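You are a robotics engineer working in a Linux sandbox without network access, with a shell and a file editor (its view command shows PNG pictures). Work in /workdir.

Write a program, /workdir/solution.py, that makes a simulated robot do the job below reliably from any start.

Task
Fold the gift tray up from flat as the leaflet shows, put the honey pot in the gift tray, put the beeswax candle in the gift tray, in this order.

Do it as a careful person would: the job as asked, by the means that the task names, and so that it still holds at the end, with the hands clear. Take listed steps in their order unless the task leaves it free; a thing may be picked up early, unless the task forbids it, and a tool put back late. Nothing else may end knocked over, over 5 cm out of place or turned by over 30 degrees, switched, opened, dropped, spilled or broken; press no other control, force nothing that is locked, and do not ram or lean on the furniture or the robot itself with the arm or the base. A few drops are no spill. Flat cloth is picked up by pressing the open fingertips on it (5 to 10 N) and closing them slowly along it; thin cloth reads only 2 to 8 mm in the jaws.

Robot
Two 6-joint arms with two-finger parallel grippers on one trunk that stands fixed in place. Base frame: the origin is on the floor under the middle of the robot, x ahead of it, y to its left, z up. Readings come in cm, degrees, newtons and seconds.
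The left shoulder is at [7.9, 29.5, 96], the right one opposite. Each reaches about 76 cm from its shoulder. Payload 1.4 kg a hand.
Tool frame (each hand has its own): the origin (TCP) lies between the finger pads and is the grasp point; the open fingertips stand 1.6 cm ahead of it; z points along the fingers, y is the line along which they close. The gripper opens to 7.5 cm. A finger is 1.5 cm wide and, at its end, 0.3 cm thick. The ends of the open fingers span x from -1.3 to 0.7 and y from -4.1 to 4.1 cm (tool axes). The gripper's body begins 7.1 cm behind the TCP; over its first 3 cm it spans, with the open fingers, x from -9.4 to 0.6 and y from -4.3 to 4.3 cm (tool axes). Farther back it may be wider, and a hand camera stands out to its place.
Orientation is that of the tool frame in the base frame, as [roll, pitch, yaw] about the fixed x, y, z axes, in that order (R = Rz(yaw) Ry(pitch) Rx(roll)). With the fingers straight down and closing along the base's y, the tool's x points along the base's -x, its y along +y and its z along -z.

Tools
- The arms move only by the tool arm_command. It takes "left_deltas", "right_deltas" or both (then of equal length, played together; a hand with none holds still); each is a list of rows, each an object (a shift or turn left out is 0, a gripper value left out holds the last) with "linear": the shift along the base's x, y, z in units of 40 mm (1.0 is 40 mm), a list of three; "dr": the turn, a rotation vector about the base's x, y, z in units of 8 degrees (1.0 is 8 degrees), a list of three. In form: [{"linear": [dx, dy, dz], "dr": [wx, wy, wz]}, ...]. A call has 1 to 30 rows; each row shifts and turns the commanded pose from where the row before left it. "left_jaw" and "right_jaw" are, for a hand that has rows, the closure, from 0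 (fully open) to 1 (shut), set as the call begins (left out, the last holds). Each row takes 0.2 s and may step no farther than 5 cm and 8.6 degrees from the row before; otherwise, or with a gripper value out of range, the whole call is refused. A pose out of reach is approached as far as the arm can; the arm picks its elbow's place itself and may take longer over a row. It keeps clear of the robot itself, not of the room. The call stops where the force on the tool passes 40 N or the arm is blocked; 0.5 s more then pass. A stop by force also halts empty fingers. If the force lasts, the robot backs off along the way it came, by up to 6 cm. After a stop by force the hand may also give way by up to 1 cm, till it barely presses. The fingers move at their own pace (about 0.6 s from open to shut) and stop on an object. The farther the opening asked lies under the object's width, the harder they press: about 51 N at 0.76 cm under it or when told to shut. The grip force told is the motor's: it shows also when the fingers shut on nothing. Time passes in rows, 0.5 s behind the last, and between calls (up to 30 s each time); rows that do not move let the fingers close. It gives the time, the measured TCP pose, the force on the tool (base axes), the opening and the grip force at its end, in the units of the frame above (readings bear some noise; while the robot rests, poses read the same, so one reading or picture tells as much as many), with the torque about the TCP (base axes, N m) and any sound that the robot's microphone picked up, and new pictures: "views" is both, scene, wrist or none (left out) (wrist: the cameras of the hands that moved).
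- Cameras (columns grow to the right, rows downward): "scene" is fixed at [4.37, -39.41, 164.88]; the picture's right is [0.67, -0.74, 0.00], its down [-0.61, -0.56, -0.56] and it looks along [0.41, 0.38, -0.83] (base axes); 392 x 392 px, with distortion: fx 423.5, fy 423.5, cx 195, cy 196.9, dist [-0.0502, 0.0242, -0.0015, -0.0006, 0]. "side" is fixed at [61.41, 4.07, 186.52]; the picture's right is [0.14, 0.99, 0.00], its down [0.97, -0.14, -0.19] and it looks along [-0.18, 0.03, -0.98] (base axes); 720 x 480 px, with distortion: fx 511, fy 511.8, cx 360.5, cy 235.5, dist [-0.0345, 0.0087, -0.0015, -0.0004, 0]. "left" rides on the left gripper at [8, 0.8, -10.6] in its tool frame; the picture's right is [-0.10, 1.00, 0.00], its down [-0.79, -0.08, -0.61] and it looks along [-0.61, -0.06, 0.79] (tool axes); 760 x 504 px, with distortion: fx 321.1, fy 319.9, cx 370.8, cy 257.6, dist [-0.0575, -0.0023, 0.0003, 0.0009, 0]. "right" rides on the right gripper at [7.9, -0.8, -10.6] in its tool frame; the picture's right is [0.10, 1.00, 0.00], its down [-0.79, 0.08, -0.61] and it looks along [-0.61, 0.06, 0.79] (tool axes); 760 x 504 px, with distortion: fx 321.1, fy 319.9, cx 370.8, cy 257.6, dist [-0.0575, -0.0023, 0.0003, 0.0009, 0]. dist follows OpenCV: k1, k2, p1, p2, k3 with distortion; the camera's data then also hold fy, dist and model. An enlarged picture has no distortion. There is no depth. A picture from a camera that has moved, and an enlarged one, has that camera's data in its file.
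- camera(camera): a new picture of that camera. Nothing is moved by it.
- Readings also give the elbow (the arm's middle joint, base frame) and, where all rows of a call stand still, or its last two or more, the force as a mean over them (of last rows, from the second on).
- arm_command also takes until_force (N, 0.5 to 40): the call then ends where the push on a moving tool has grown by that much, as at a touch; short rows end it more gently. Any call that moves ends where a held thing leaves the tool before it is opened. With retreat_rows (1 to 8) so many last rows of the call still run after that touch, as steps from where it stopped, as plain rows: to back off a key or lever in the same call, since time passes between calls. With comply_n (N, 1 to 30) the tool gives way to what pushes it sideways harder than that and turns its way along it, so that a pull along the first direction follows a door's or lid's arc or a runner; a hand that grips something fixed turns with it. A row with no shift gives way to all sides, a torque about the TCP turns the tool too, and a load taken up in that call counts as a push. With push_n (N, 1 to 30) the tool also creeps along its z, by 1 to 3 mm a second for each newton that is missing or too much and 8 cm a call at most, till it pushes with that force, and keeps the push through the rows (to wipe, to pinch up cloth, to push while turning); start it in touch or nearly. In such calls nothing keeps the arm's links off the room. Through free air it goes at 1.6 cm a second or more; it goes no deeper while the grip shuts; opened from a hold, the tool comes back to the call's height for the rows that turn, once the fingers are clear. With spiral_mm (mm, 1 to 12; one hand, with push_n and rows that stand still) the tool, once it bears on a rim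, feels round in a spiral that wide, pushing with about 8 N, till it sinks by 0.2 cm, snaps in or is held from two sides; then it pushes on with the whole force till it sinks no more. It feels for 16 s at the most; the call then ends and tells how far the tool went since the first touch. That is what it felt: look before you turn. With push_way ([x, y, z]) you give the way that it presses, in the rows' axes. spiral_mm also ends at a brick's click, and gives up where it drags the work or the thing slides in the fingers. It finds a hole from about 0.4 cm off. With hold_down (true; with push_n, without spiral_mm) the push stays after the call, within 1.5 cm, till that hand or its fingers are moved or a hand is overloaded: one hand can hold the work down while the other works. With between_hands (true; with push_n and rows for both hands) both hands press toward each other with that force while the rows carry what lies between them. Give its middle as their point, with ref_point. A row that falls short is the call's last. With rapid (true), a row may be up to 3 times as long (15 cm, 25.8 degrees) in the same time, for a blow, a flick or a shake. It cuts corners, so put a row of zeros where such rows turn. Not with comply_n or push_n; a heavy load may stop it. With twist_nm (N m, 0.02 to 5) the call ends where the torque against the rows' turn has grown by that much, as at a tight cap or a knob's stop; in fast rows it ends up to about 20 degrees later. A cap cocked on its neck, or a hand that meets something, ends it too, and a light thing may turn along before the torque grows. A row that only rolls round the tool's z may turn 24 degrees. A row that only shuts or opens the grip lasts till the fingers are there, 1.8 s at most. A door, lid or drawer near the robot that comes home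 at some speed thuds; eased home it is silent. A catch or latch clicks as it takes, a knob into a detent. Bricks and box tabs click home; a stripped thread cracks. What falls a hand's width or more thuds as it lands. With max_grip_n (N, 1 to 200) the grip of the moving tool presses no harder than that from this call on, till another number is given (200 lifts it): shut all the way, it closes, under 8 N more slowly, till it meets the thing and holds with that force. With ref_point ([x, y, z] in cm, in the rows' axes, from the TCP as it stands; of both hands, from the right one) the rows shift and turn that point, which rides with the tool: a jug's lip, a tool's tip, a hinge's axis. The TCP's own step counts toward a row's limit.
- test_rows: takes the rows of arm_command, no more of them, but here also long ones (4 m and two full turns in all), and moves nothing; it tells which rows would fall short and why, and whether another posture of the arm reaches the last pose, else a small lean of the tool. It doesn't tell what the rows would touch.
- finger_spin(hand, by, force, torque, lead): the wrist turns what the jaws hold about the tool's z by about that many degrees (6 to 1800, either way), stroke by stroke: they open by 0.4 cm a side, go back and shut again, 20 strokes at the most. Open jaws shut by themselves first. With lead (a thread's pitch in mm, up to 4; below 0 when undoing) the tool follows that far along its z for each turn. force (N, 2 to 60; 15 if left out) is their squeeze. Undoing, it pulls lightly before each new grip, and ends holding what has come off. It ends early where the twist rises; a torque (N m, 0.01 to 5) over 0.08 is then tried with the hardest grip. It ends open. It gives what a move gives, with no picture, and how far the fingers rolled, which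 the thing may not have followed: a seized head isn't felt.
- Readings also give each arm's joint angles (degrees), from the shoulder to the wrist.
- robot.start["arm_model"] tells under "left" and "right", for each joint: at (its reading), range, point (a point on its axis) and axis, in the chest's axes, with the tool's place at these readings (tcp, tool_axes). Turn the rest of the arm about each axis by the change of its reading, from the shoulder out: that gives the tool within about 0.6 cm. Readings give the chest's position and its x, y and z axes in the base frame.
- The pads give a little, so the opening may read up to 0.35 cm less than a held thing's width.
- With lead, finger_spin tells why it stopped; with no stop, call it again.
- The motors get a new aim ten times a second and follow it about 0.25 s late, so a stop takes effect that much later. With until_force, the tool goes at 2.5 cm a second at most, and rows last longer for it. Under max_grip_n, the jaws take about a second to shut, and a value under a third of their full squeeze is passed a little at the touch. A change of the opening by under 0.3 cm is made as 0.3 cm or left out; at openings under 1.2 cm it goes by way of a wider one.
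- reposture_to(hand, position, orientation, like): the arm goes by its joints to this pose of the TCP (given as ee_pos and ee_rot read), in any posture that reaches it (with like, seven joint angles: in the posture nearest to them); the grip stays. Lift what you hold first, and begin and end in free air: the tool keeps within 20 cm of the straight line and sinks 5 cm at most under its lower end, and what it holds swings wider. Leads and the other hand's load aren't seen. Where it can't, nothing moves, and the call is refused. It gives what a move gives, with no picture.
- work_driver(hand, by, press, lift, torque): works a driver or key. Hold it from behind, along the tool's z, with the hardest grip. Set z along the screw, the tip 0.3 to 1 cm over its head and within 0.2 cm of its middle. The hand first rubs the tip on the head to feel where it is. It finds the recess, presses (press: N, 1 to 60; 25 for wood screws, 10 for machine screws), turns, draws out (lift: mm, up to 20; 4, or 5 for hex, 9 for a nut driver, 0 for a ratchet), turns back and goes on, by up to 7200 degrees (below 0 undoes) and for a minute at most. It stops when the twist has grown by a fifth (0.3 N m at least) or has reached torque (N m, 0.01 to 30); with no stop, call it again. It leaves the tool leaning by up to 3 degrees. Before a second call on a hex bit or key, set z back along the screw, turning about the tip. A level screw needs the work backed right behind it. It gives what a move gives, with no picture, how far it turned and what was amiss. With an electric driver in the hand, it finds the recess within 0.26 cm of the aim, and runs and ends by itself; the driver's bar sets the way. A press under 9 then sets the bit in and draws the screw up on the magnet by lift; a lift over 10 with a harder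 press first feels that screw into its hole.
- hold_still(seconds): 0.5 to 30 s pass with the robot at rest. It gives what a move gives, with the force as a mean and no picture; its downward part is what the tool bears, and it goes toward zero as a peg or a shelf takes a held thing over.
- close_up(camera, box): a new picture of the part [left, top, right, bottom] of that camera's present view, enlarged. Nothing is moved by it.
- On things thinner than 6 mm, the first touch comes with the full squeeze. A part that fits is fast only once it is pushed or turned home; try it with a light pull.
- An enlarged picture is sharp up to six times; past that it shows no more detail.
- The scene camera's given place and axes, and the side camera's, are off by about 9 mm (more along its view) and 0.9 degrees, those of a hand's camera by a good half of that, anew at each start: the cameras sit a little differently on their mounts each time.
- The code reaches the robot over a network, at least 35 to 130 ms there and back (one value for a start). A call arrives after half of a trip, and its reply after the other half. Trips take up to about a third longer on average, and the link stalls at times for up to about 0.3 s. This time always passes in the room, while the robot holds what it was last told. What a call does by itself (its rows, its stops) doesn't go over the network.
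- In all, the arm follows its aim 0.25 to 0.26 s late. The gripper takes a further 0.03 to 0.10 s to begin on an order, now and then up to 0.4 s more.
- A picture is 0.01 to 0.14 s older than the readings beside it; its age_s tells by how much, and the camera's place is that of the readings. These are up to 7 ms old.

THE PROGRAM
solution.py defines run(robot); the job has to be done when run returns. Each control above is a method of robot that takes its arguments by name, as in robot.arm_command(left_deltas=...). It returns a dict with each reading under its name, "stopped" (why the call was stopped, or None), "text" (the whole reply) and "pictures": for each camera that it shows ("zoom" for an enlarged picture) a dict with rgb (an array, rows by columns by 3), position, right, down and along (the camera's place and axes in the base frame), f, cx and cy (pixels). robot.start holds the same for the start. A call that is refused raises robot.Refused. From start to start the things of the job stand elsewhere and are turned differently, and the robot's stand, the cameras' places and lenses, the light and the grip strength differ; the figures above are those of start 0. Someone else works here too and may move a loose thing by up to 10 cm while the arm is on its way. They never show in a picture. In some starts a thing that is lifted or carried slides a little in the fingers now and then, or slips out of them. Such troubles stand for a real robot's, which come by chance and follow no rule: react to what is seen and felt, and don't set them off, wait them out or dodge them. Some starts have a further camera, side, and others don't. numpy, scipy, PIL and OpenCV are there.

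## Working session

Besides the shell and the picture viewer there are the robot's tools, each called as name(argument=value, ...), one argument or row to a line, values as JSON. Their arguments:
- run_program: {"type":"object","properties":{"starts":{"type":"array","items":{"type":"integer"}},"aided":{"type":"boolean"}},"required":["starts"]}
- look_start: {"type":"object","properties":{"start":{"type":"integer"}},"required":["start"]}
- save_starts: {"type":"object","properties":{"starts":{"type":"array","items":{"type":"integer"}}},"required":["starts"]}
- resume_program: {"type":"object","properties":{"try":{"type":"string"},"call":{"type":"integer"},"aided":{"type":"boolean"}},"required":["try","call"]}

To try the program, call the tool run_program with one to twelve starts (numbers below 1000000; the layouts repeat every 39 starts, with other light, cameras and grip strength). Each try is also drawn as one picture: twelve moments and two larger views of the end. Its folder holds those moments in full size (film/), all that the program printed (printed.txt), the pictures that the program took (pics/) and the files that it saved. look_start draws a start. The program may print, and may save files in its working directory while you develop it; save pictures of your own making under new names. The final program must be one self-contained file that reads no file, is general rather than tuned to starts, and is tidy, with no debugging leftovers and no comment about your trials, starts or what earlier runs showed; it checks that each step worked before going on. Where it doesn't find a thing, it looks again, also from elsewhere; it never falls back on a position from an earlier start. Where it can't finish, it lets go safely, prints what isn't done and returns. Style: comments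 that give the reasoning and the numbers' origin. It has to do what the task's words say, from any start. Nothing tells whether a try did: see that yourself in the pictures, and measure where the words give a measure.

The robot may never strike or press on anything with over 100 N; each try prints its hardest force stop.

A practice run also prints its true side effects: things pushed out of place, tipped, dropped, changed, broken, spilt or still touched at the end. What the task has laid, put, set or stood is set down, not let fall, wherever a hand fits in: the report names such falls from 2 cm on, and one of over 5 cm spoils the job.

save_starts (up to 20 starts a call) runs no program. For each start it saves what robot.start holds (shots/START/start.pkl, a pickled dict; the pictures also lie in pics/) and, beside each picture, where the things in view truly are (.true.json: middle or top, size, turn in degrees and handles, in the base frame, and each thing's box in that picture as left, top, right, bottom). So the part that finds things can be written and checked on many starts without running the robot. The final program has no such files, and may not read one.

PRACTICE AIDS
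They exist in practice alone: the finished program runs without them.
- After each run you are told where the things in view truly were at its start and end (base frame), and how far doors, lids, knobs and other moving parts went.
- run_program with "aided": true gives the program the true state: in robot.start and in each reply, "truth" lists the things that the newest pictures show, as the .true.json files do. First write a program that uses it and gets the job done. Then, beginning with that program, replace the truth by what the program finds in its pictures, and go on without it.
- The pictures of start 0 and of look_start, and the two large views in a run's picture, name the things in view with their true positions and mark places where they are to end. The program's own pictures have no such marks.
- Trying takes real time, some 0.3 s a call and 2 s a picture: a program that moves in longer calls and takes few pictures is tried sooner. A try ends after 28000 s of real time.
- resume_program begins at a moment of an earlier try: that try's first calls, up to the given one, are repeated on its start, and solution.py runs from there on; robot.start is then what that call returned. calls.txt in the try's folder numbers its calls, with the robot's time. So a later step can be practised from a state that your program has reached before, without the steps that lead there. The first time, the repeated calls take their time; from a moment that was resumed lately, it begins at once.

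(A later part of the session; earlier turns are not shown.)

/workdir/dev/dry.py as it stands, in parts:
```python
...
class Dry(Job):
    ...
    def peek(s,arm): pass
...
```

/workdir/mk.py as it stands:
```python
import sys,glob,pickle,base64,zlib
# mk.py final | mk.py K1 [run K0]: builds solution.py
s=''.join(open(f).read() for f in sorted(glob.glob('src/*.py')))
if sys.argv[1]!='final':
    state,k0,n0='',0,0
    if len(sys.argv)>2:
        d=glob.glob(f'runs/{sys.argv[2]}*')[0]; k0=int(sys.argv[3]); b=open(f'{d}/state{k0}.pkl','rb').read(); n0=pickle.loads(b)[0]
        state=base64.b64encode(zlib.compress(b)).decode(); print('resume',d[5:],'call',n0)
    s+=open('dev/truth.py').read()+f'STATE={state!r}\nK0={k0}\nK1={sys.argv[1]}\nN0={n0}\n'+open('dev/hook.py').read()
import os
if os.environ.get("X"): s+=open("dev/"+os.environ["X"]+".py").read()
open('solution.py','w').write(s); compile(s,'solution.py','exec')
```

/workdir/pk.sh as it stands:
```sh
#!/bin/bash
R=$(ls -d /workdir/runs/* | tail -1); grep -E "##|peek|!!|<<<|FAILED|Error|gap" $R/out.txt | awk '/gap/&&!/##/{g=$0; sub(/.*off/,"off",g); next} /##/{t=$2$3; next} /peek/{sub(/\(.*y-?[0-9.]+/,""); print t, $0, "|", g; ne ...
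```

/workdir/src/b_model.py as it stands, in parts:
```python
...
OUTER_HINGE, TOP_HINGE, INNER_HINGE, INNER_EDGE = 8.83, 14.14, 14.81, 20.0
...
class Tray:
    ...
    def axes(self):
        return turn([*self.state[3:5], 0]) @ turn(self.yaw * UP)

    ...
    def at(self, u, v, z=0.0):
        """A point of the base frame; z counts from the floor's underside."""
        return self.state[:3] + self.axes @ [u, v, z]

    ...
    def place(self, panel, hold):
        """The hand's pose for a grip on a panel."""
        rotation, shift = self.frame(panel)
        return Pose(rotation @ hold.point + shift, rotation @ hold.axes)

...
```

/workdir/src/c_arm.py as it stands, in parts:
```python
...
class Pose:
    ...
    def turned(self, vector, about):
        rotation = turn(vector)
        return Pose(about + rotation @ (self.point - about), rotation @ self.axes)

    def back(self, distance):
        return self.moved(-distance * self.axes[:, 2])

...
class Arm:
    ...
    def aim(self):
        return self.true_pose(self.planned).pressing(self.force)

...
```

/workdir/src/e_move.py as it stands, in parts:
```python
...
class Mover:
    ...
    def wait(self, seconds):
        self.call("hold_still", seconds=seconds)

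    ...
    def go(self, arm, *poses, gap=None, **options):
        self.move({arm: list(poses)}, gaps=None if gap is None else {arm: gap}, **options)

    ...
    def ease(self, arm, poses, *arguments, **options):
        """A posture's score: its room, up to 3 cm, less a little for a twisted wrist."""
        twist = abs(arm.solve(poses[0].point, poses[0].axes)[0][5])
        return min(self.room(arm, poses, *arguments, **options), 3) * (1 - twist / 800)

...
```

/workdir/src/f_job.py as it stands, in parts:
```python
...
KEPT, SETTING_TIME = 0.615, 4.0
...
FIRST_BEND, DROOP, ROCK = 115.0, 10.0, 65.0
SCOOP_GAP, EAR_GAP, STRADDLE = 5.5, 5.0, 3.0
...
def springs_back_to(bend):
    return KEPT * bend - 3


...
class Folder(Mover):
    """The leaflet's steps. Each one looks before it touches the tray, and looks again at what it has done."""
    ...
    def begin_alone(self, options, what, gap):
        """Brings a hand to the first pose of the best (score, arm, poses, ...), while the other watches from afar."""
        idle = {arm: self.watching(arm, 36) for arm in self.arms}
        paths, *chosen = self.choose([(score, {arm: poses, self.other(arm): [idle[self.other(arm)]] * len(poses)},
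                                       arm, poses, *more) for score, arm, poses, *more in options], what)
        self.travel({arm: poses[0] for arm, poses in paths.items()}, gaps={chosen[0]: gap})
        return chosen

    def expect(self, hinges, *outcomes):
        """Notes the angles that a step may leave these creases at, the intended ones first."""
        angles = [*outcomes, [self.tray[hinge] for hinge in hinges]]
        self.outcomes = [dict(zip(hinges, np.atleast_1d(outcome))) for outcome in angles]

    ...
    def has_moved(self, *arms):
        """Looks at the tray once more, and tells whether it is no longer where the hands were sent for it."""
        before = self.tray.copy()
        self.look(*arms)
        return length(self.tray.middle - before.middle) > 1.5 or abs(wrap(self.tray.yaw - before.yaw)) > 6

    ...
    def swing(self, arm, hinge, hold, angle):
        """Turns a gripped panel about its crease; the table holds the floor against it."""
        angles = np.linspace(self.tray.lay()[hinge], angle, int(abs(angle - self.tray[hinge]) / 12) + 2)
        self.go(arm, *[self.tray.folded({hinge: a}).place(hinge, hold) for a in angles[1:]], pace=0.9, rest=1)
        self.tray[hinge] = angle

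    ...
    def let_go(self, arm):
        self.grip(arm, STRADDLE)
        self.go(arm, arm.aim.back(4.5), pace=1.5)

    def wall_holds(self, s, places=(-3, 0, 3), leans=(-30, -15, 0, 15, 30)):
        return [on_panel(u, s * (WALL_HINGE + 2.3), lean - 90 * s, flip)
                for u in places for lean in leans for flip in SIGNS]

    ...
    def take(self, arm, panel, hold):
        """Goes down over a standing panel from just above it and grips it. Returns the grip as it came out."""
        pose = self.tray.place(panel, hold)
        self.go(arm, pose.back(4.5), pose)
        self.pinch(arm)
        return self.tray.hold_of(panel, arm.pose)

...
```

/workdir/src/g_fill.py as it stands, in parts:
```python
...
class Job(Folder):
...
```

```bash
cd /workdir && cat > dev/x4.py <<'E'

BIAS=[0,10,10]
def raise_end(self, e):
    tray, flap, options = self.tray, ("outer", e), []
    pivot, axis = tray.at(e * OUTER_HINGE, 0), e * tray.axes[:, 1]
    for arm, s in itertools.product(self.arms, (1,)):
        for hold in self.wall_holds(s, leans=(-35, -20, -8, 8, 20, 35)):
            pose = tray.place(("wall", s), hold)
            poses = [pose.back(4.5)] + [pose.turned(a * axis, pivot) for a in np.linspace(0, ROCK, 4)]
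            room = min(self.ease(arm, poses[:2], STRADDLE, tray, ("wall", s)), self.ease(arm, poses))
            options.append((room * max(-poses[-1].axes[2, 2], 0.1), arm, poses, ("wall", s), hold))
    arm, _, wall, hold = self.begin_alone(options, "rock the tray", STRADDLE)
    if self.has_moved(*self.arms):
        return
    self.expect([flap], springs_back_to(ROCK) - 5, 20)
    hold=self.take(arm, wall, hold); self.peek(arm)
    b=BIAS.pop(0)
    if b: self.swing(arm,wall,hold,85+b); self.peek(arm)
    pivot, axis = tray.at(e * OUTER_HINGE, 0), e * tray.axes[:, 1]
    poses = [arm.aim.turned(a * axis, pivot) for a in np.linspace(0, ROCK, 7)]
    self.go(arm, *poses[1:4], pace=0.9); self.peek(arm)
    self.go(arm, *poses[4:], pace=0.9); self.peek(arm)
    self.wait(SETTING_TIME); self.peek(arm)
    self.go(arm, *poses[-2::-1], pace=0.9); self.peek(arm)
    if b: self.swing(arm,wall,hold,88)
    self.let_go(arm); self.peek(arm); self.wait(15); self.peek(arm)
Folder.raise_end=raise_end
seq=[1,-1,1]
Job.next_fold=lambda self:(self.raise_end,seq.pop(0)) if seq else (self.raise_end,1)
E
X=x4 python3 mk.py 16 053_start29 13
```

```text
resume 053_start29 call 242
```

resume_program(
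  try="053_start29",
  call=242,
  aided=true,
)

```text
start 29: the program ran to its end; ended at 562 s after 75 calls; force stops 0; side effects: none; picture: runs/057_start29/film.png
truly, at the start (base frame, cm): gift tray middle [52.3, 7.9, 74.1], turned -62.0 degrees; honey pot middle [54.6, 38.7, 77.2], turned -115.0 degrees; gift tray inside top [52.7, 8.1, 74.3], turned -62.0 degrees; beeswax candle middle [59.5, -22.4, 76.7], turned -92.0 degrees; gift tray left inner wall middle [44.3, 23.4, 74.1], turned to -0.0 degrees (shut 90.0, open 0.0); gift tray left wall top middle [45.6, 20.8, 74.1], turned to -0.0 degrees (shut 90.0, open 0.0)
truly, at the end (base frame, cm): gift tray middle [40.3, 0.2, 74.1], turned 91.0 degrees; honey pot middle [54.6, 38.7, 77.2], turned -115.0 degrees; gift tray inside top [39.9, 0.1, 74.3], turned 91.0 degrees; beeswax candle middle [59.5, -22.4, 76.7], turned -92.0 degrees; gift tray right inner wall middle [40.1, 16.2, 78.8], turned to 1.2 degrees (shut 90.0, open 0.0); gift tray left inner wall middle [40.5, -15.9, 78.7], turned to 0.6 degrees (shut 90.0, open 0.0); gift tray right wall top middle [40.2, 13.8, 77.2], turned to 1.3 degrees (shut 90.0, open 0.0); gift tray left wall top middle [40.5, -13.5, 77.1], turned to 1.2 degrees (shut 90.0, open 0.0); gift tray right back ear middle [36.8, 8.8, 76.9], turned to 85.7 degrees (shut 90.0, open 0.0); gift tray right front ear middle [43.6, 8.9, 76.9], turned to 83.9 degrees (shut 90.0, open 0.0); gift tray left back ear middle [37.0, -8.5, 76.9], turned to 85.9 degrees (shut 90.0, open 0.0); gift tray right outer wall middle [40.2, 11.2, 75.6], turned to 32.2 degrees (shut 90.0, open 0.0); gift tray left front ear middle [43.8, -8.6, 76.9], turned to 84.1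 degrees (shut 90.0, open 0.0); gift tray left outer wall middle [40.4, -10.9, 75.6], turned to 31.7 degrees (shut 90.0, open 0.0); gift tray back wall middle [34.4, 0.1, 76.8], turned to 84.7 degrees (shut 90.0, open 0.0); gift tray front wall middle [46.2, 0.2, 76.8], turned to 84.8 degrees (shut 90.0, open 0.0)
truly, parts that move: gift tray left inner wall turns from 90 (shut) to 0 (open) degrees: -0 at the start, -0 to 0.6 on the way, 0.6 at the end; gift tray left wall top turns from 90 (shut) to 0 (open) degrees: -0 at the start, -0 to 1.3 on the way, 1.2 at the end; gift tray left outer wall turns from 90 (shut) to 0 (open) degrees: 0 at the start, -4.8 to 62.4 on the way, 31.7 at the end; gift tray left front ear turns from 90 (shut) to 0 (open) degrees: -0 at the start, -28.5 to 146.6 on the way, 84.1 at the end; gift tray left back ear turns from 90 (shut) to 0 (open) degrees: 0 at the start, -19.4 to 148.3 on the way, 85.9 at the end; gift tray front wall turns from 90 (shut) to 0 (open) degrees: -0 at the start, -0 to 147.1 on the way, 84.8 at the end; gift tray right front ear turns from 90 (shut) to 0 (open) degrees: -0 at the start, -28.5 to 146.3 on the way, 83.9 at the end; gift tray back wall turns from 90 (shut) to 0 (open) degrees: -0 at the start, -0 to 143.3 on the way, 84.7 at the end
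reached step 16
```

```bash
cd /workdir && ./pk.sh
```

```text
    peek 249 tips 3.1,6.3,2.5 3.1,6.1,2.5  W84/87 E86/86/84/85 | off -0.3,0.1,0.1 0° gap 0.19
    peek 251 tips 6.4,6.6,5.3 6.4,6.4,5.3  W85/87 E85/86/84/85 O29/2/1/0/0/0 | off -0.6,1.2,0.1 3° gap 0.19
    peek 253 tips 9.3,6.2,6.6 9.3,6.0,6.6  W85/86 E85/86/85/85 O62/1/1/0/0/0 | off -0.2,0.7,0.3 3° gap 0.19
    peek 255 tips 8.9,6.0,6.9 8.9,5.8,6.9  W85/86 E85/86/85/85 O62/1/1/0/0/0 | off -0.2,0.7,0.3 3° gap 0.19
    peek 257 tips 2.4,5.6,2.7 2.4,5.8,2.7  W83/86 E85/86/84/85 O32/1/1/0/0/0 | off 0.2,-0.6,0.3 2° gap 0.19
    peek 260 tips 1.7,5.0,6.1 1.7,8.0,5.8  W83/86 E85/86/84/85 O32/1/1/0/0/0 | off -0.1,0.3,-0.7 0° gap 3.0
    peek 262 tips 1.6,5.0,6.5 1.6,8.0,6.2  W83/86 E85/86/84/85 O32/1/1/0/0/0 | off -0.1,0.3,-0.7 0° gap 3.0
<<< (41.5,-0.2,-0.0) y90.4 W83/84 E84/85/84/82 O32/1/2/-1/1/2 | T (40.3,0.0,0.1) y90.0 W83/86 E85/86/84/85 O32/1/1/0/0/0 edge 34.0
    peek 272 tips -3.2,6.1,2.4 -3.2,6.2,2.4  W82/86 E85/86/84/85 O32/1/1/0/0/0 | off -0.2,-0.2,-0.0 0° gap 0.19
    peek 274 tips -3.3,5.2,2.9 -3.3,5.0,2.9  W91/86 E85/86/84/85 O31/1/1/1/0/0 | off 0.4,-0.1,0.4 1° gap 0.19
    peek 276 tips -6.6,5.6,5.1 -6.6,5.9,5.1  W92/86 E88/88/84/84 O31/1/1/29/1/1 | off -0.3,-1.2,0.0 3° gap 0.22
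    peek 278 tips -9.4,5.1,6.4 -9.4,5.3,6.4  W92/85 E88/89/84/85 O31/1/1/62/1/1 | off 0.3,-0.7,0.3 3° gap 0.22
    peek 280 tips -9.1,5.1,6.6 -9.1,5.3,6.6  W92/85 E88/88/84/85 O31/1/1/62/1/1 | off 0.3,-0.7,0.3 3° gap 0.22
    peek 282 tips -3.1,5.4,2.7 -3.1,5.6,2.7  W92/85 E88/88/84/84 O31/1/1/32/1/1 | off -0.0,0.1,0.2 1° gap 0.22
    peek 286 tips -2.0,4.7,6.0 -2.0,7.7,6.0  W85/85 E86/86/84/84 O31/1/1/32/1/1 | off -0.3,-0.4,-0.7 1° gap 3.0
    peek 288 tips -1.9,4.7,6.3 -1.9,7.7,6.2  W85/85 E86/86/84/84 O31/1/1/32/1/1 | off -0.3,-0.4,-0.7 1° gap 3.0
<<< (41.3,-0.7,0.0) y90.6 W85/84 E85/86/84/82 O30/2/2/31/1/2 | T (40.2,-0.3,0.0) y91.0 W85/85 E86/86/84/84 O31/1/1/32/1/1 edge 33.9
    peek 298 tips 3.0,6.1,2.5 3.0,5.9,2.6  W84/85 E86/86/84/84 O30/1/1/32/1/1 | off -0.1,-0.1,0.1 0° gap 0.19
    peek 300 tips 2.7,5.1,3.0 2.7,4.9,2.9  W91/85 E86/86/84/84 O30/1/1/32/1/1 | off 0.5,-0.2,0.4 2° gap 0.19
    peek 302 tips 6.3,5.6,5.5 6.3,5.8,5.5  W92/85 E88/88/84/84 O30/1/1/32/1/1 | off -0.3,1.1,0.2 3° gap 0.22
    peek 304 tips 9.1,5.2,6.8 9.1,5.4,6.8  W92/85 E88/88/85/84 O62/1/1/32/1/1 | off 0.1,0.5,0.4 2° gap 0.22
    peek 306 tips 8.8,5.2,7.0 8.8,5.4,7.0  W92/85 E88/87/85/84 O62/1/1/32/1/1 | off 0.1,0.5,0.4 2° gap 0.22
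    peek 308 tips 2.3,4.7,2.8 2.3,4.9,2.8  W92/85 E88/88/84/84 O33/1/1/32/1/1 | off 0.6,-0.6,0.2 3° gap 0.22
    peek 312 tips 1.3,4.3,6.5 1.3,7.3,6.4  W85/85 E86/86/84/84 O32/1/1/32/1/1 | off 0.1,-0.1,-0.4 0° gap 3.0
    peek 314 tips 1.4,4.5,6.6 1.4,7.5,6.5  W85/85 E86/86/84/84 O32/1/1/32/1/1 | off 0.1,-0.1,-0.4 0° gap 3.0
<<< (41.4,-0.0,0.0) y90.7 W85/83 E85/86/84/82 O32/2/2/31/1/2 | T (40.3,0.2,0.0) y91.0 W85/85 E86/86/84/84 O32/1/1/32/1/1 edge 34.0
```

```bash
cd /workdir && sed -n '/=== step 5 /,/=== step 6 /p' runs/053_start26/out.txt | cut -c1-210 | head -70
```

```text
=== step 5 call 103 t119
>>> second_wall [1]
   choose tip the blank up 180 best 3.4 took 3.4 [] r cam177 tilt22 way88 l cam-168 tilt35 way-90
105 t124 second_wall:1374 r 30.3,-12.2,6.1 off -0.5,-0.1,-0.3 1° gap 5.47
105 t124 second_wall:1374 l 35.3,7.6,6.1 off -0.4,0.0,-0.0 1° gap 3.0
107 fit53 l ok 123/151 m7 (30.7,-0.8,0.0) y177.5 W1/64 E0/1/0/3 O2/-1/0/0/1/2
107 fit54 r ok 163/194 m7 (30.8,-0.8,0.0) y177.5 W1/64 E0/2/1/2 O2/-1/0/0/1/2
108 t126 second_wall:1378 r 30.3,-12.2,3.1 off -0.2,-0.1,-0.1 1° gap 5.47
109 t128 take:1357 l 34.1,5.7,2.2 off -0.2,0.1,0.1 0° gap 3.0
110 t129 take:1358 l 34.1,5.7,2.2 off -0.1,-0.1,0.1 1° gap 0.21
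111 t131 tip:1383 l 34.1,6.1,2.0 off 0.0,0.1,0.1 1° gap 0.2
112 t132 tip:1383 l 34.1,6.4,1.7 off -0.1,0.0,0.2 1° gap 0.2
114 fit55 r BAD 86/157 m1 (30.8,-0.7,1.0) l-10,0 y177.5 W1/54 E0/2/1/2 O2/-1/0/0/1/2 | T (30.0,-0.8,1.1) l11,0 y176.0 W1/54 E1/1/0/0 O0/0/0/1/0/0
114 fit56 l BAD 4/143 m135 (30.8,-0.7,1.0) l-10,0 y177.5 W1/54 E0/2/1/2 O2/-1/0/0/1/2
114 fit57 r BAD 1/176 m301 (30.8,-0.8,0.6) l-6,0 y177.5 W1/54 E0/2/1/2 O2/-1/0/0/1/2
114 fit58 l BAD 3/109 m32 (30.8,-0.8,0.6) l-6,0 y177.5 W1/54 E0/2/1/2 O2/-1/0/0/1/2
114 fit59 r BAD 47/134 m1 (30.8,-0.6,1.4) l-14,1 y177.5 W1/54 E0/2/1/2 O2/-1/0/0/1/2
114 fit60 l ok 65/97 m1 (30.6,-0.5,1.3) l-11,1 y177.0 W1/54 E1/2/1/2 O2/-1/0/0/1/2
114 fit61 r ok 88/157 m4 (30.7,-0.6,1.1) l-10,1 y176.9 W0/53 E1/2/0/1 O2/-1/0/0/1/2
114 fit62 r BAD 83/186 m10 (30.8,-0.8,0.2) l-2,0 y177.5 W1/54 E0/2/1/2 O2/-1/0/0/1/2
114 fit63 l BAD 2/120 m31691 (30.8,-0.8,0.2) l-2,0 y177.5 W1/54 E0/2/1/2 O2/-1/0/0/1/2
114 fit64 r BAD 46/95 m1 (30.8,-0.5,1.8) l-18,1 y177.5 W1/54 E0/2/1/2 O2/-1/0/0/1/2
114 fit65 l BAD 2/93 m5 (30.8,-0.5,1.8) l-18,1 y177.5 W1/54 E0/2/1/2 O2/-1/0/0/1/2
115 t135 scoop:1294 r 30.3,-7.3,3.1 off -0.6,-0.1,-0.2 1° gap 5.47
116 t137 second_wall:1389 l 34.1,5.7,2.2 off -0.2,-0.2,0.2 2° gap 0.2
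117 t139 let_go:1259 l 34.1,5.7,2.2 off -0.0,0.0,0.1 0° gap 3.0
118 t140 let_go:1260 l 35.3,7.6,6.1 off -0.2,-0.0,-0.4 1° gap 3.0
119 t142 second_wall:1392 l 30.0,13.3,20.6 off -0.1,0.0,0.1 1° gap 3.0
120 t144 stand_up:1307 r 30.3,-7.3,3.1 off -0.5,0.1,0.1 1° gap 0.21
121 fit66 l BAD 0/77 m298 (30.8,-0.8,0.0) y177.5 W30/64 E0/2/1/2 O2/-1/0/0/1/2 | T (30.1,0.0,0.9) l8,0 y176.0 W25/64 E1/1/0/0 O0/0/0/1/0/0
121 fit67 l BAD 119/156 m339 (30.8,-0.8,0.0) y177.5 W30/64 E0/2/1/2 O2/-1/0/0/1/2
FAILED the tray was not seen second_wall:1393 stand_up:1310 look:1044
122 t146 back_off:1735 l 30.0,13.3,20.6 off -0.1,0.0,0.2 0° gap 5.0
123 t148 back_off:1735 r 30.3,-7.3,3.1 off -0.4,-0.0,-0.1 1° gap 2.21
125 t151 back_off:1743 l 29.9,26.0,23.2 off -0.1,-0.1,-0.2 1° gap 5.0
127 t156 back_off:1743 r 29.8,-26.0,14.0 off 0.3,-0.0,-0.1 1° gap 2.21
130 t160 review:1161 l 30.0,13.3,20.6 off -0.0,-0.1,-0.1 0° gap 5.0
130 t160 review:1161 r 30.0,-14.9,20.6 off -0.0,-0.1,0.0 0° gap 2.21
132 fit68 l ok 162/182 m6 (30.8,-0.0,-0.0) y177.5 W76/64 E-1/2/1/5 O1/-1/0/0/1/1 | T (30.2,0.0,0.0) y177.0 W9/64 E1/1/0/0
132 fit69 r ok 111/185 m4 (30.8,0.1,-0.0) y177.6 W77/64 E0/2/1/4 O1/-1/0/0/1/1
132 fit70 l ok 183/195 m21 (30.8,-0.1,-0.0) y177.5 W11/63 E0/1/1/5 O1/-1/0/0/1/1
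132 fit71 r ok 165/183 m6 (30.9,0.0,0.0) y177.8 W9/63 E-1/1/1/4 O1/-1/0/0/1/1
132 fit72 l ok 181/192 m5 (30.8,-0.0,-0.0) y177.5 W10/64 E0/1/1/5 O1/-1/0/0/1/1
132 fit73 r ok 166/184 m4 (30.8,0.0,0.0) y177.8 W9/64 E-1/1/1/4 O1/-1/0/0/1/1
132 fit74 l BAD 3/190 m1567 (30.8,-0.8,0.0) y177.5 W1/64 E0/2/1/2 O2/-1/0/0/1/2
132 fit75 r ok 169/185 m5 (30.9,0.2,-0.0) y177.7 W7/62 E-1/1/1/0 O2/-1/0/-1/1/2
132 fit76 l ok 185/203 m4 (30.9,0.1,0.0) y177.8 W8/64 E-1/1/1/0 O1/-1/0/-1/1/2
   notice h [44.9 39.1] T[44.4, 38.1, 77.2] b [ 43.3 -24.9] T[41.9, -25.0, 76.7] 0.0s
<<< (30.9,0.1,0.0) y177.8 W8/64 E-1/1/1/0 O1/-1/0/-1/1/2 | T (30.2,0.0,0.0) y177.0 W9/64 E1/1/0/0 edge 18.2
=== step 6 call 132 t160
```

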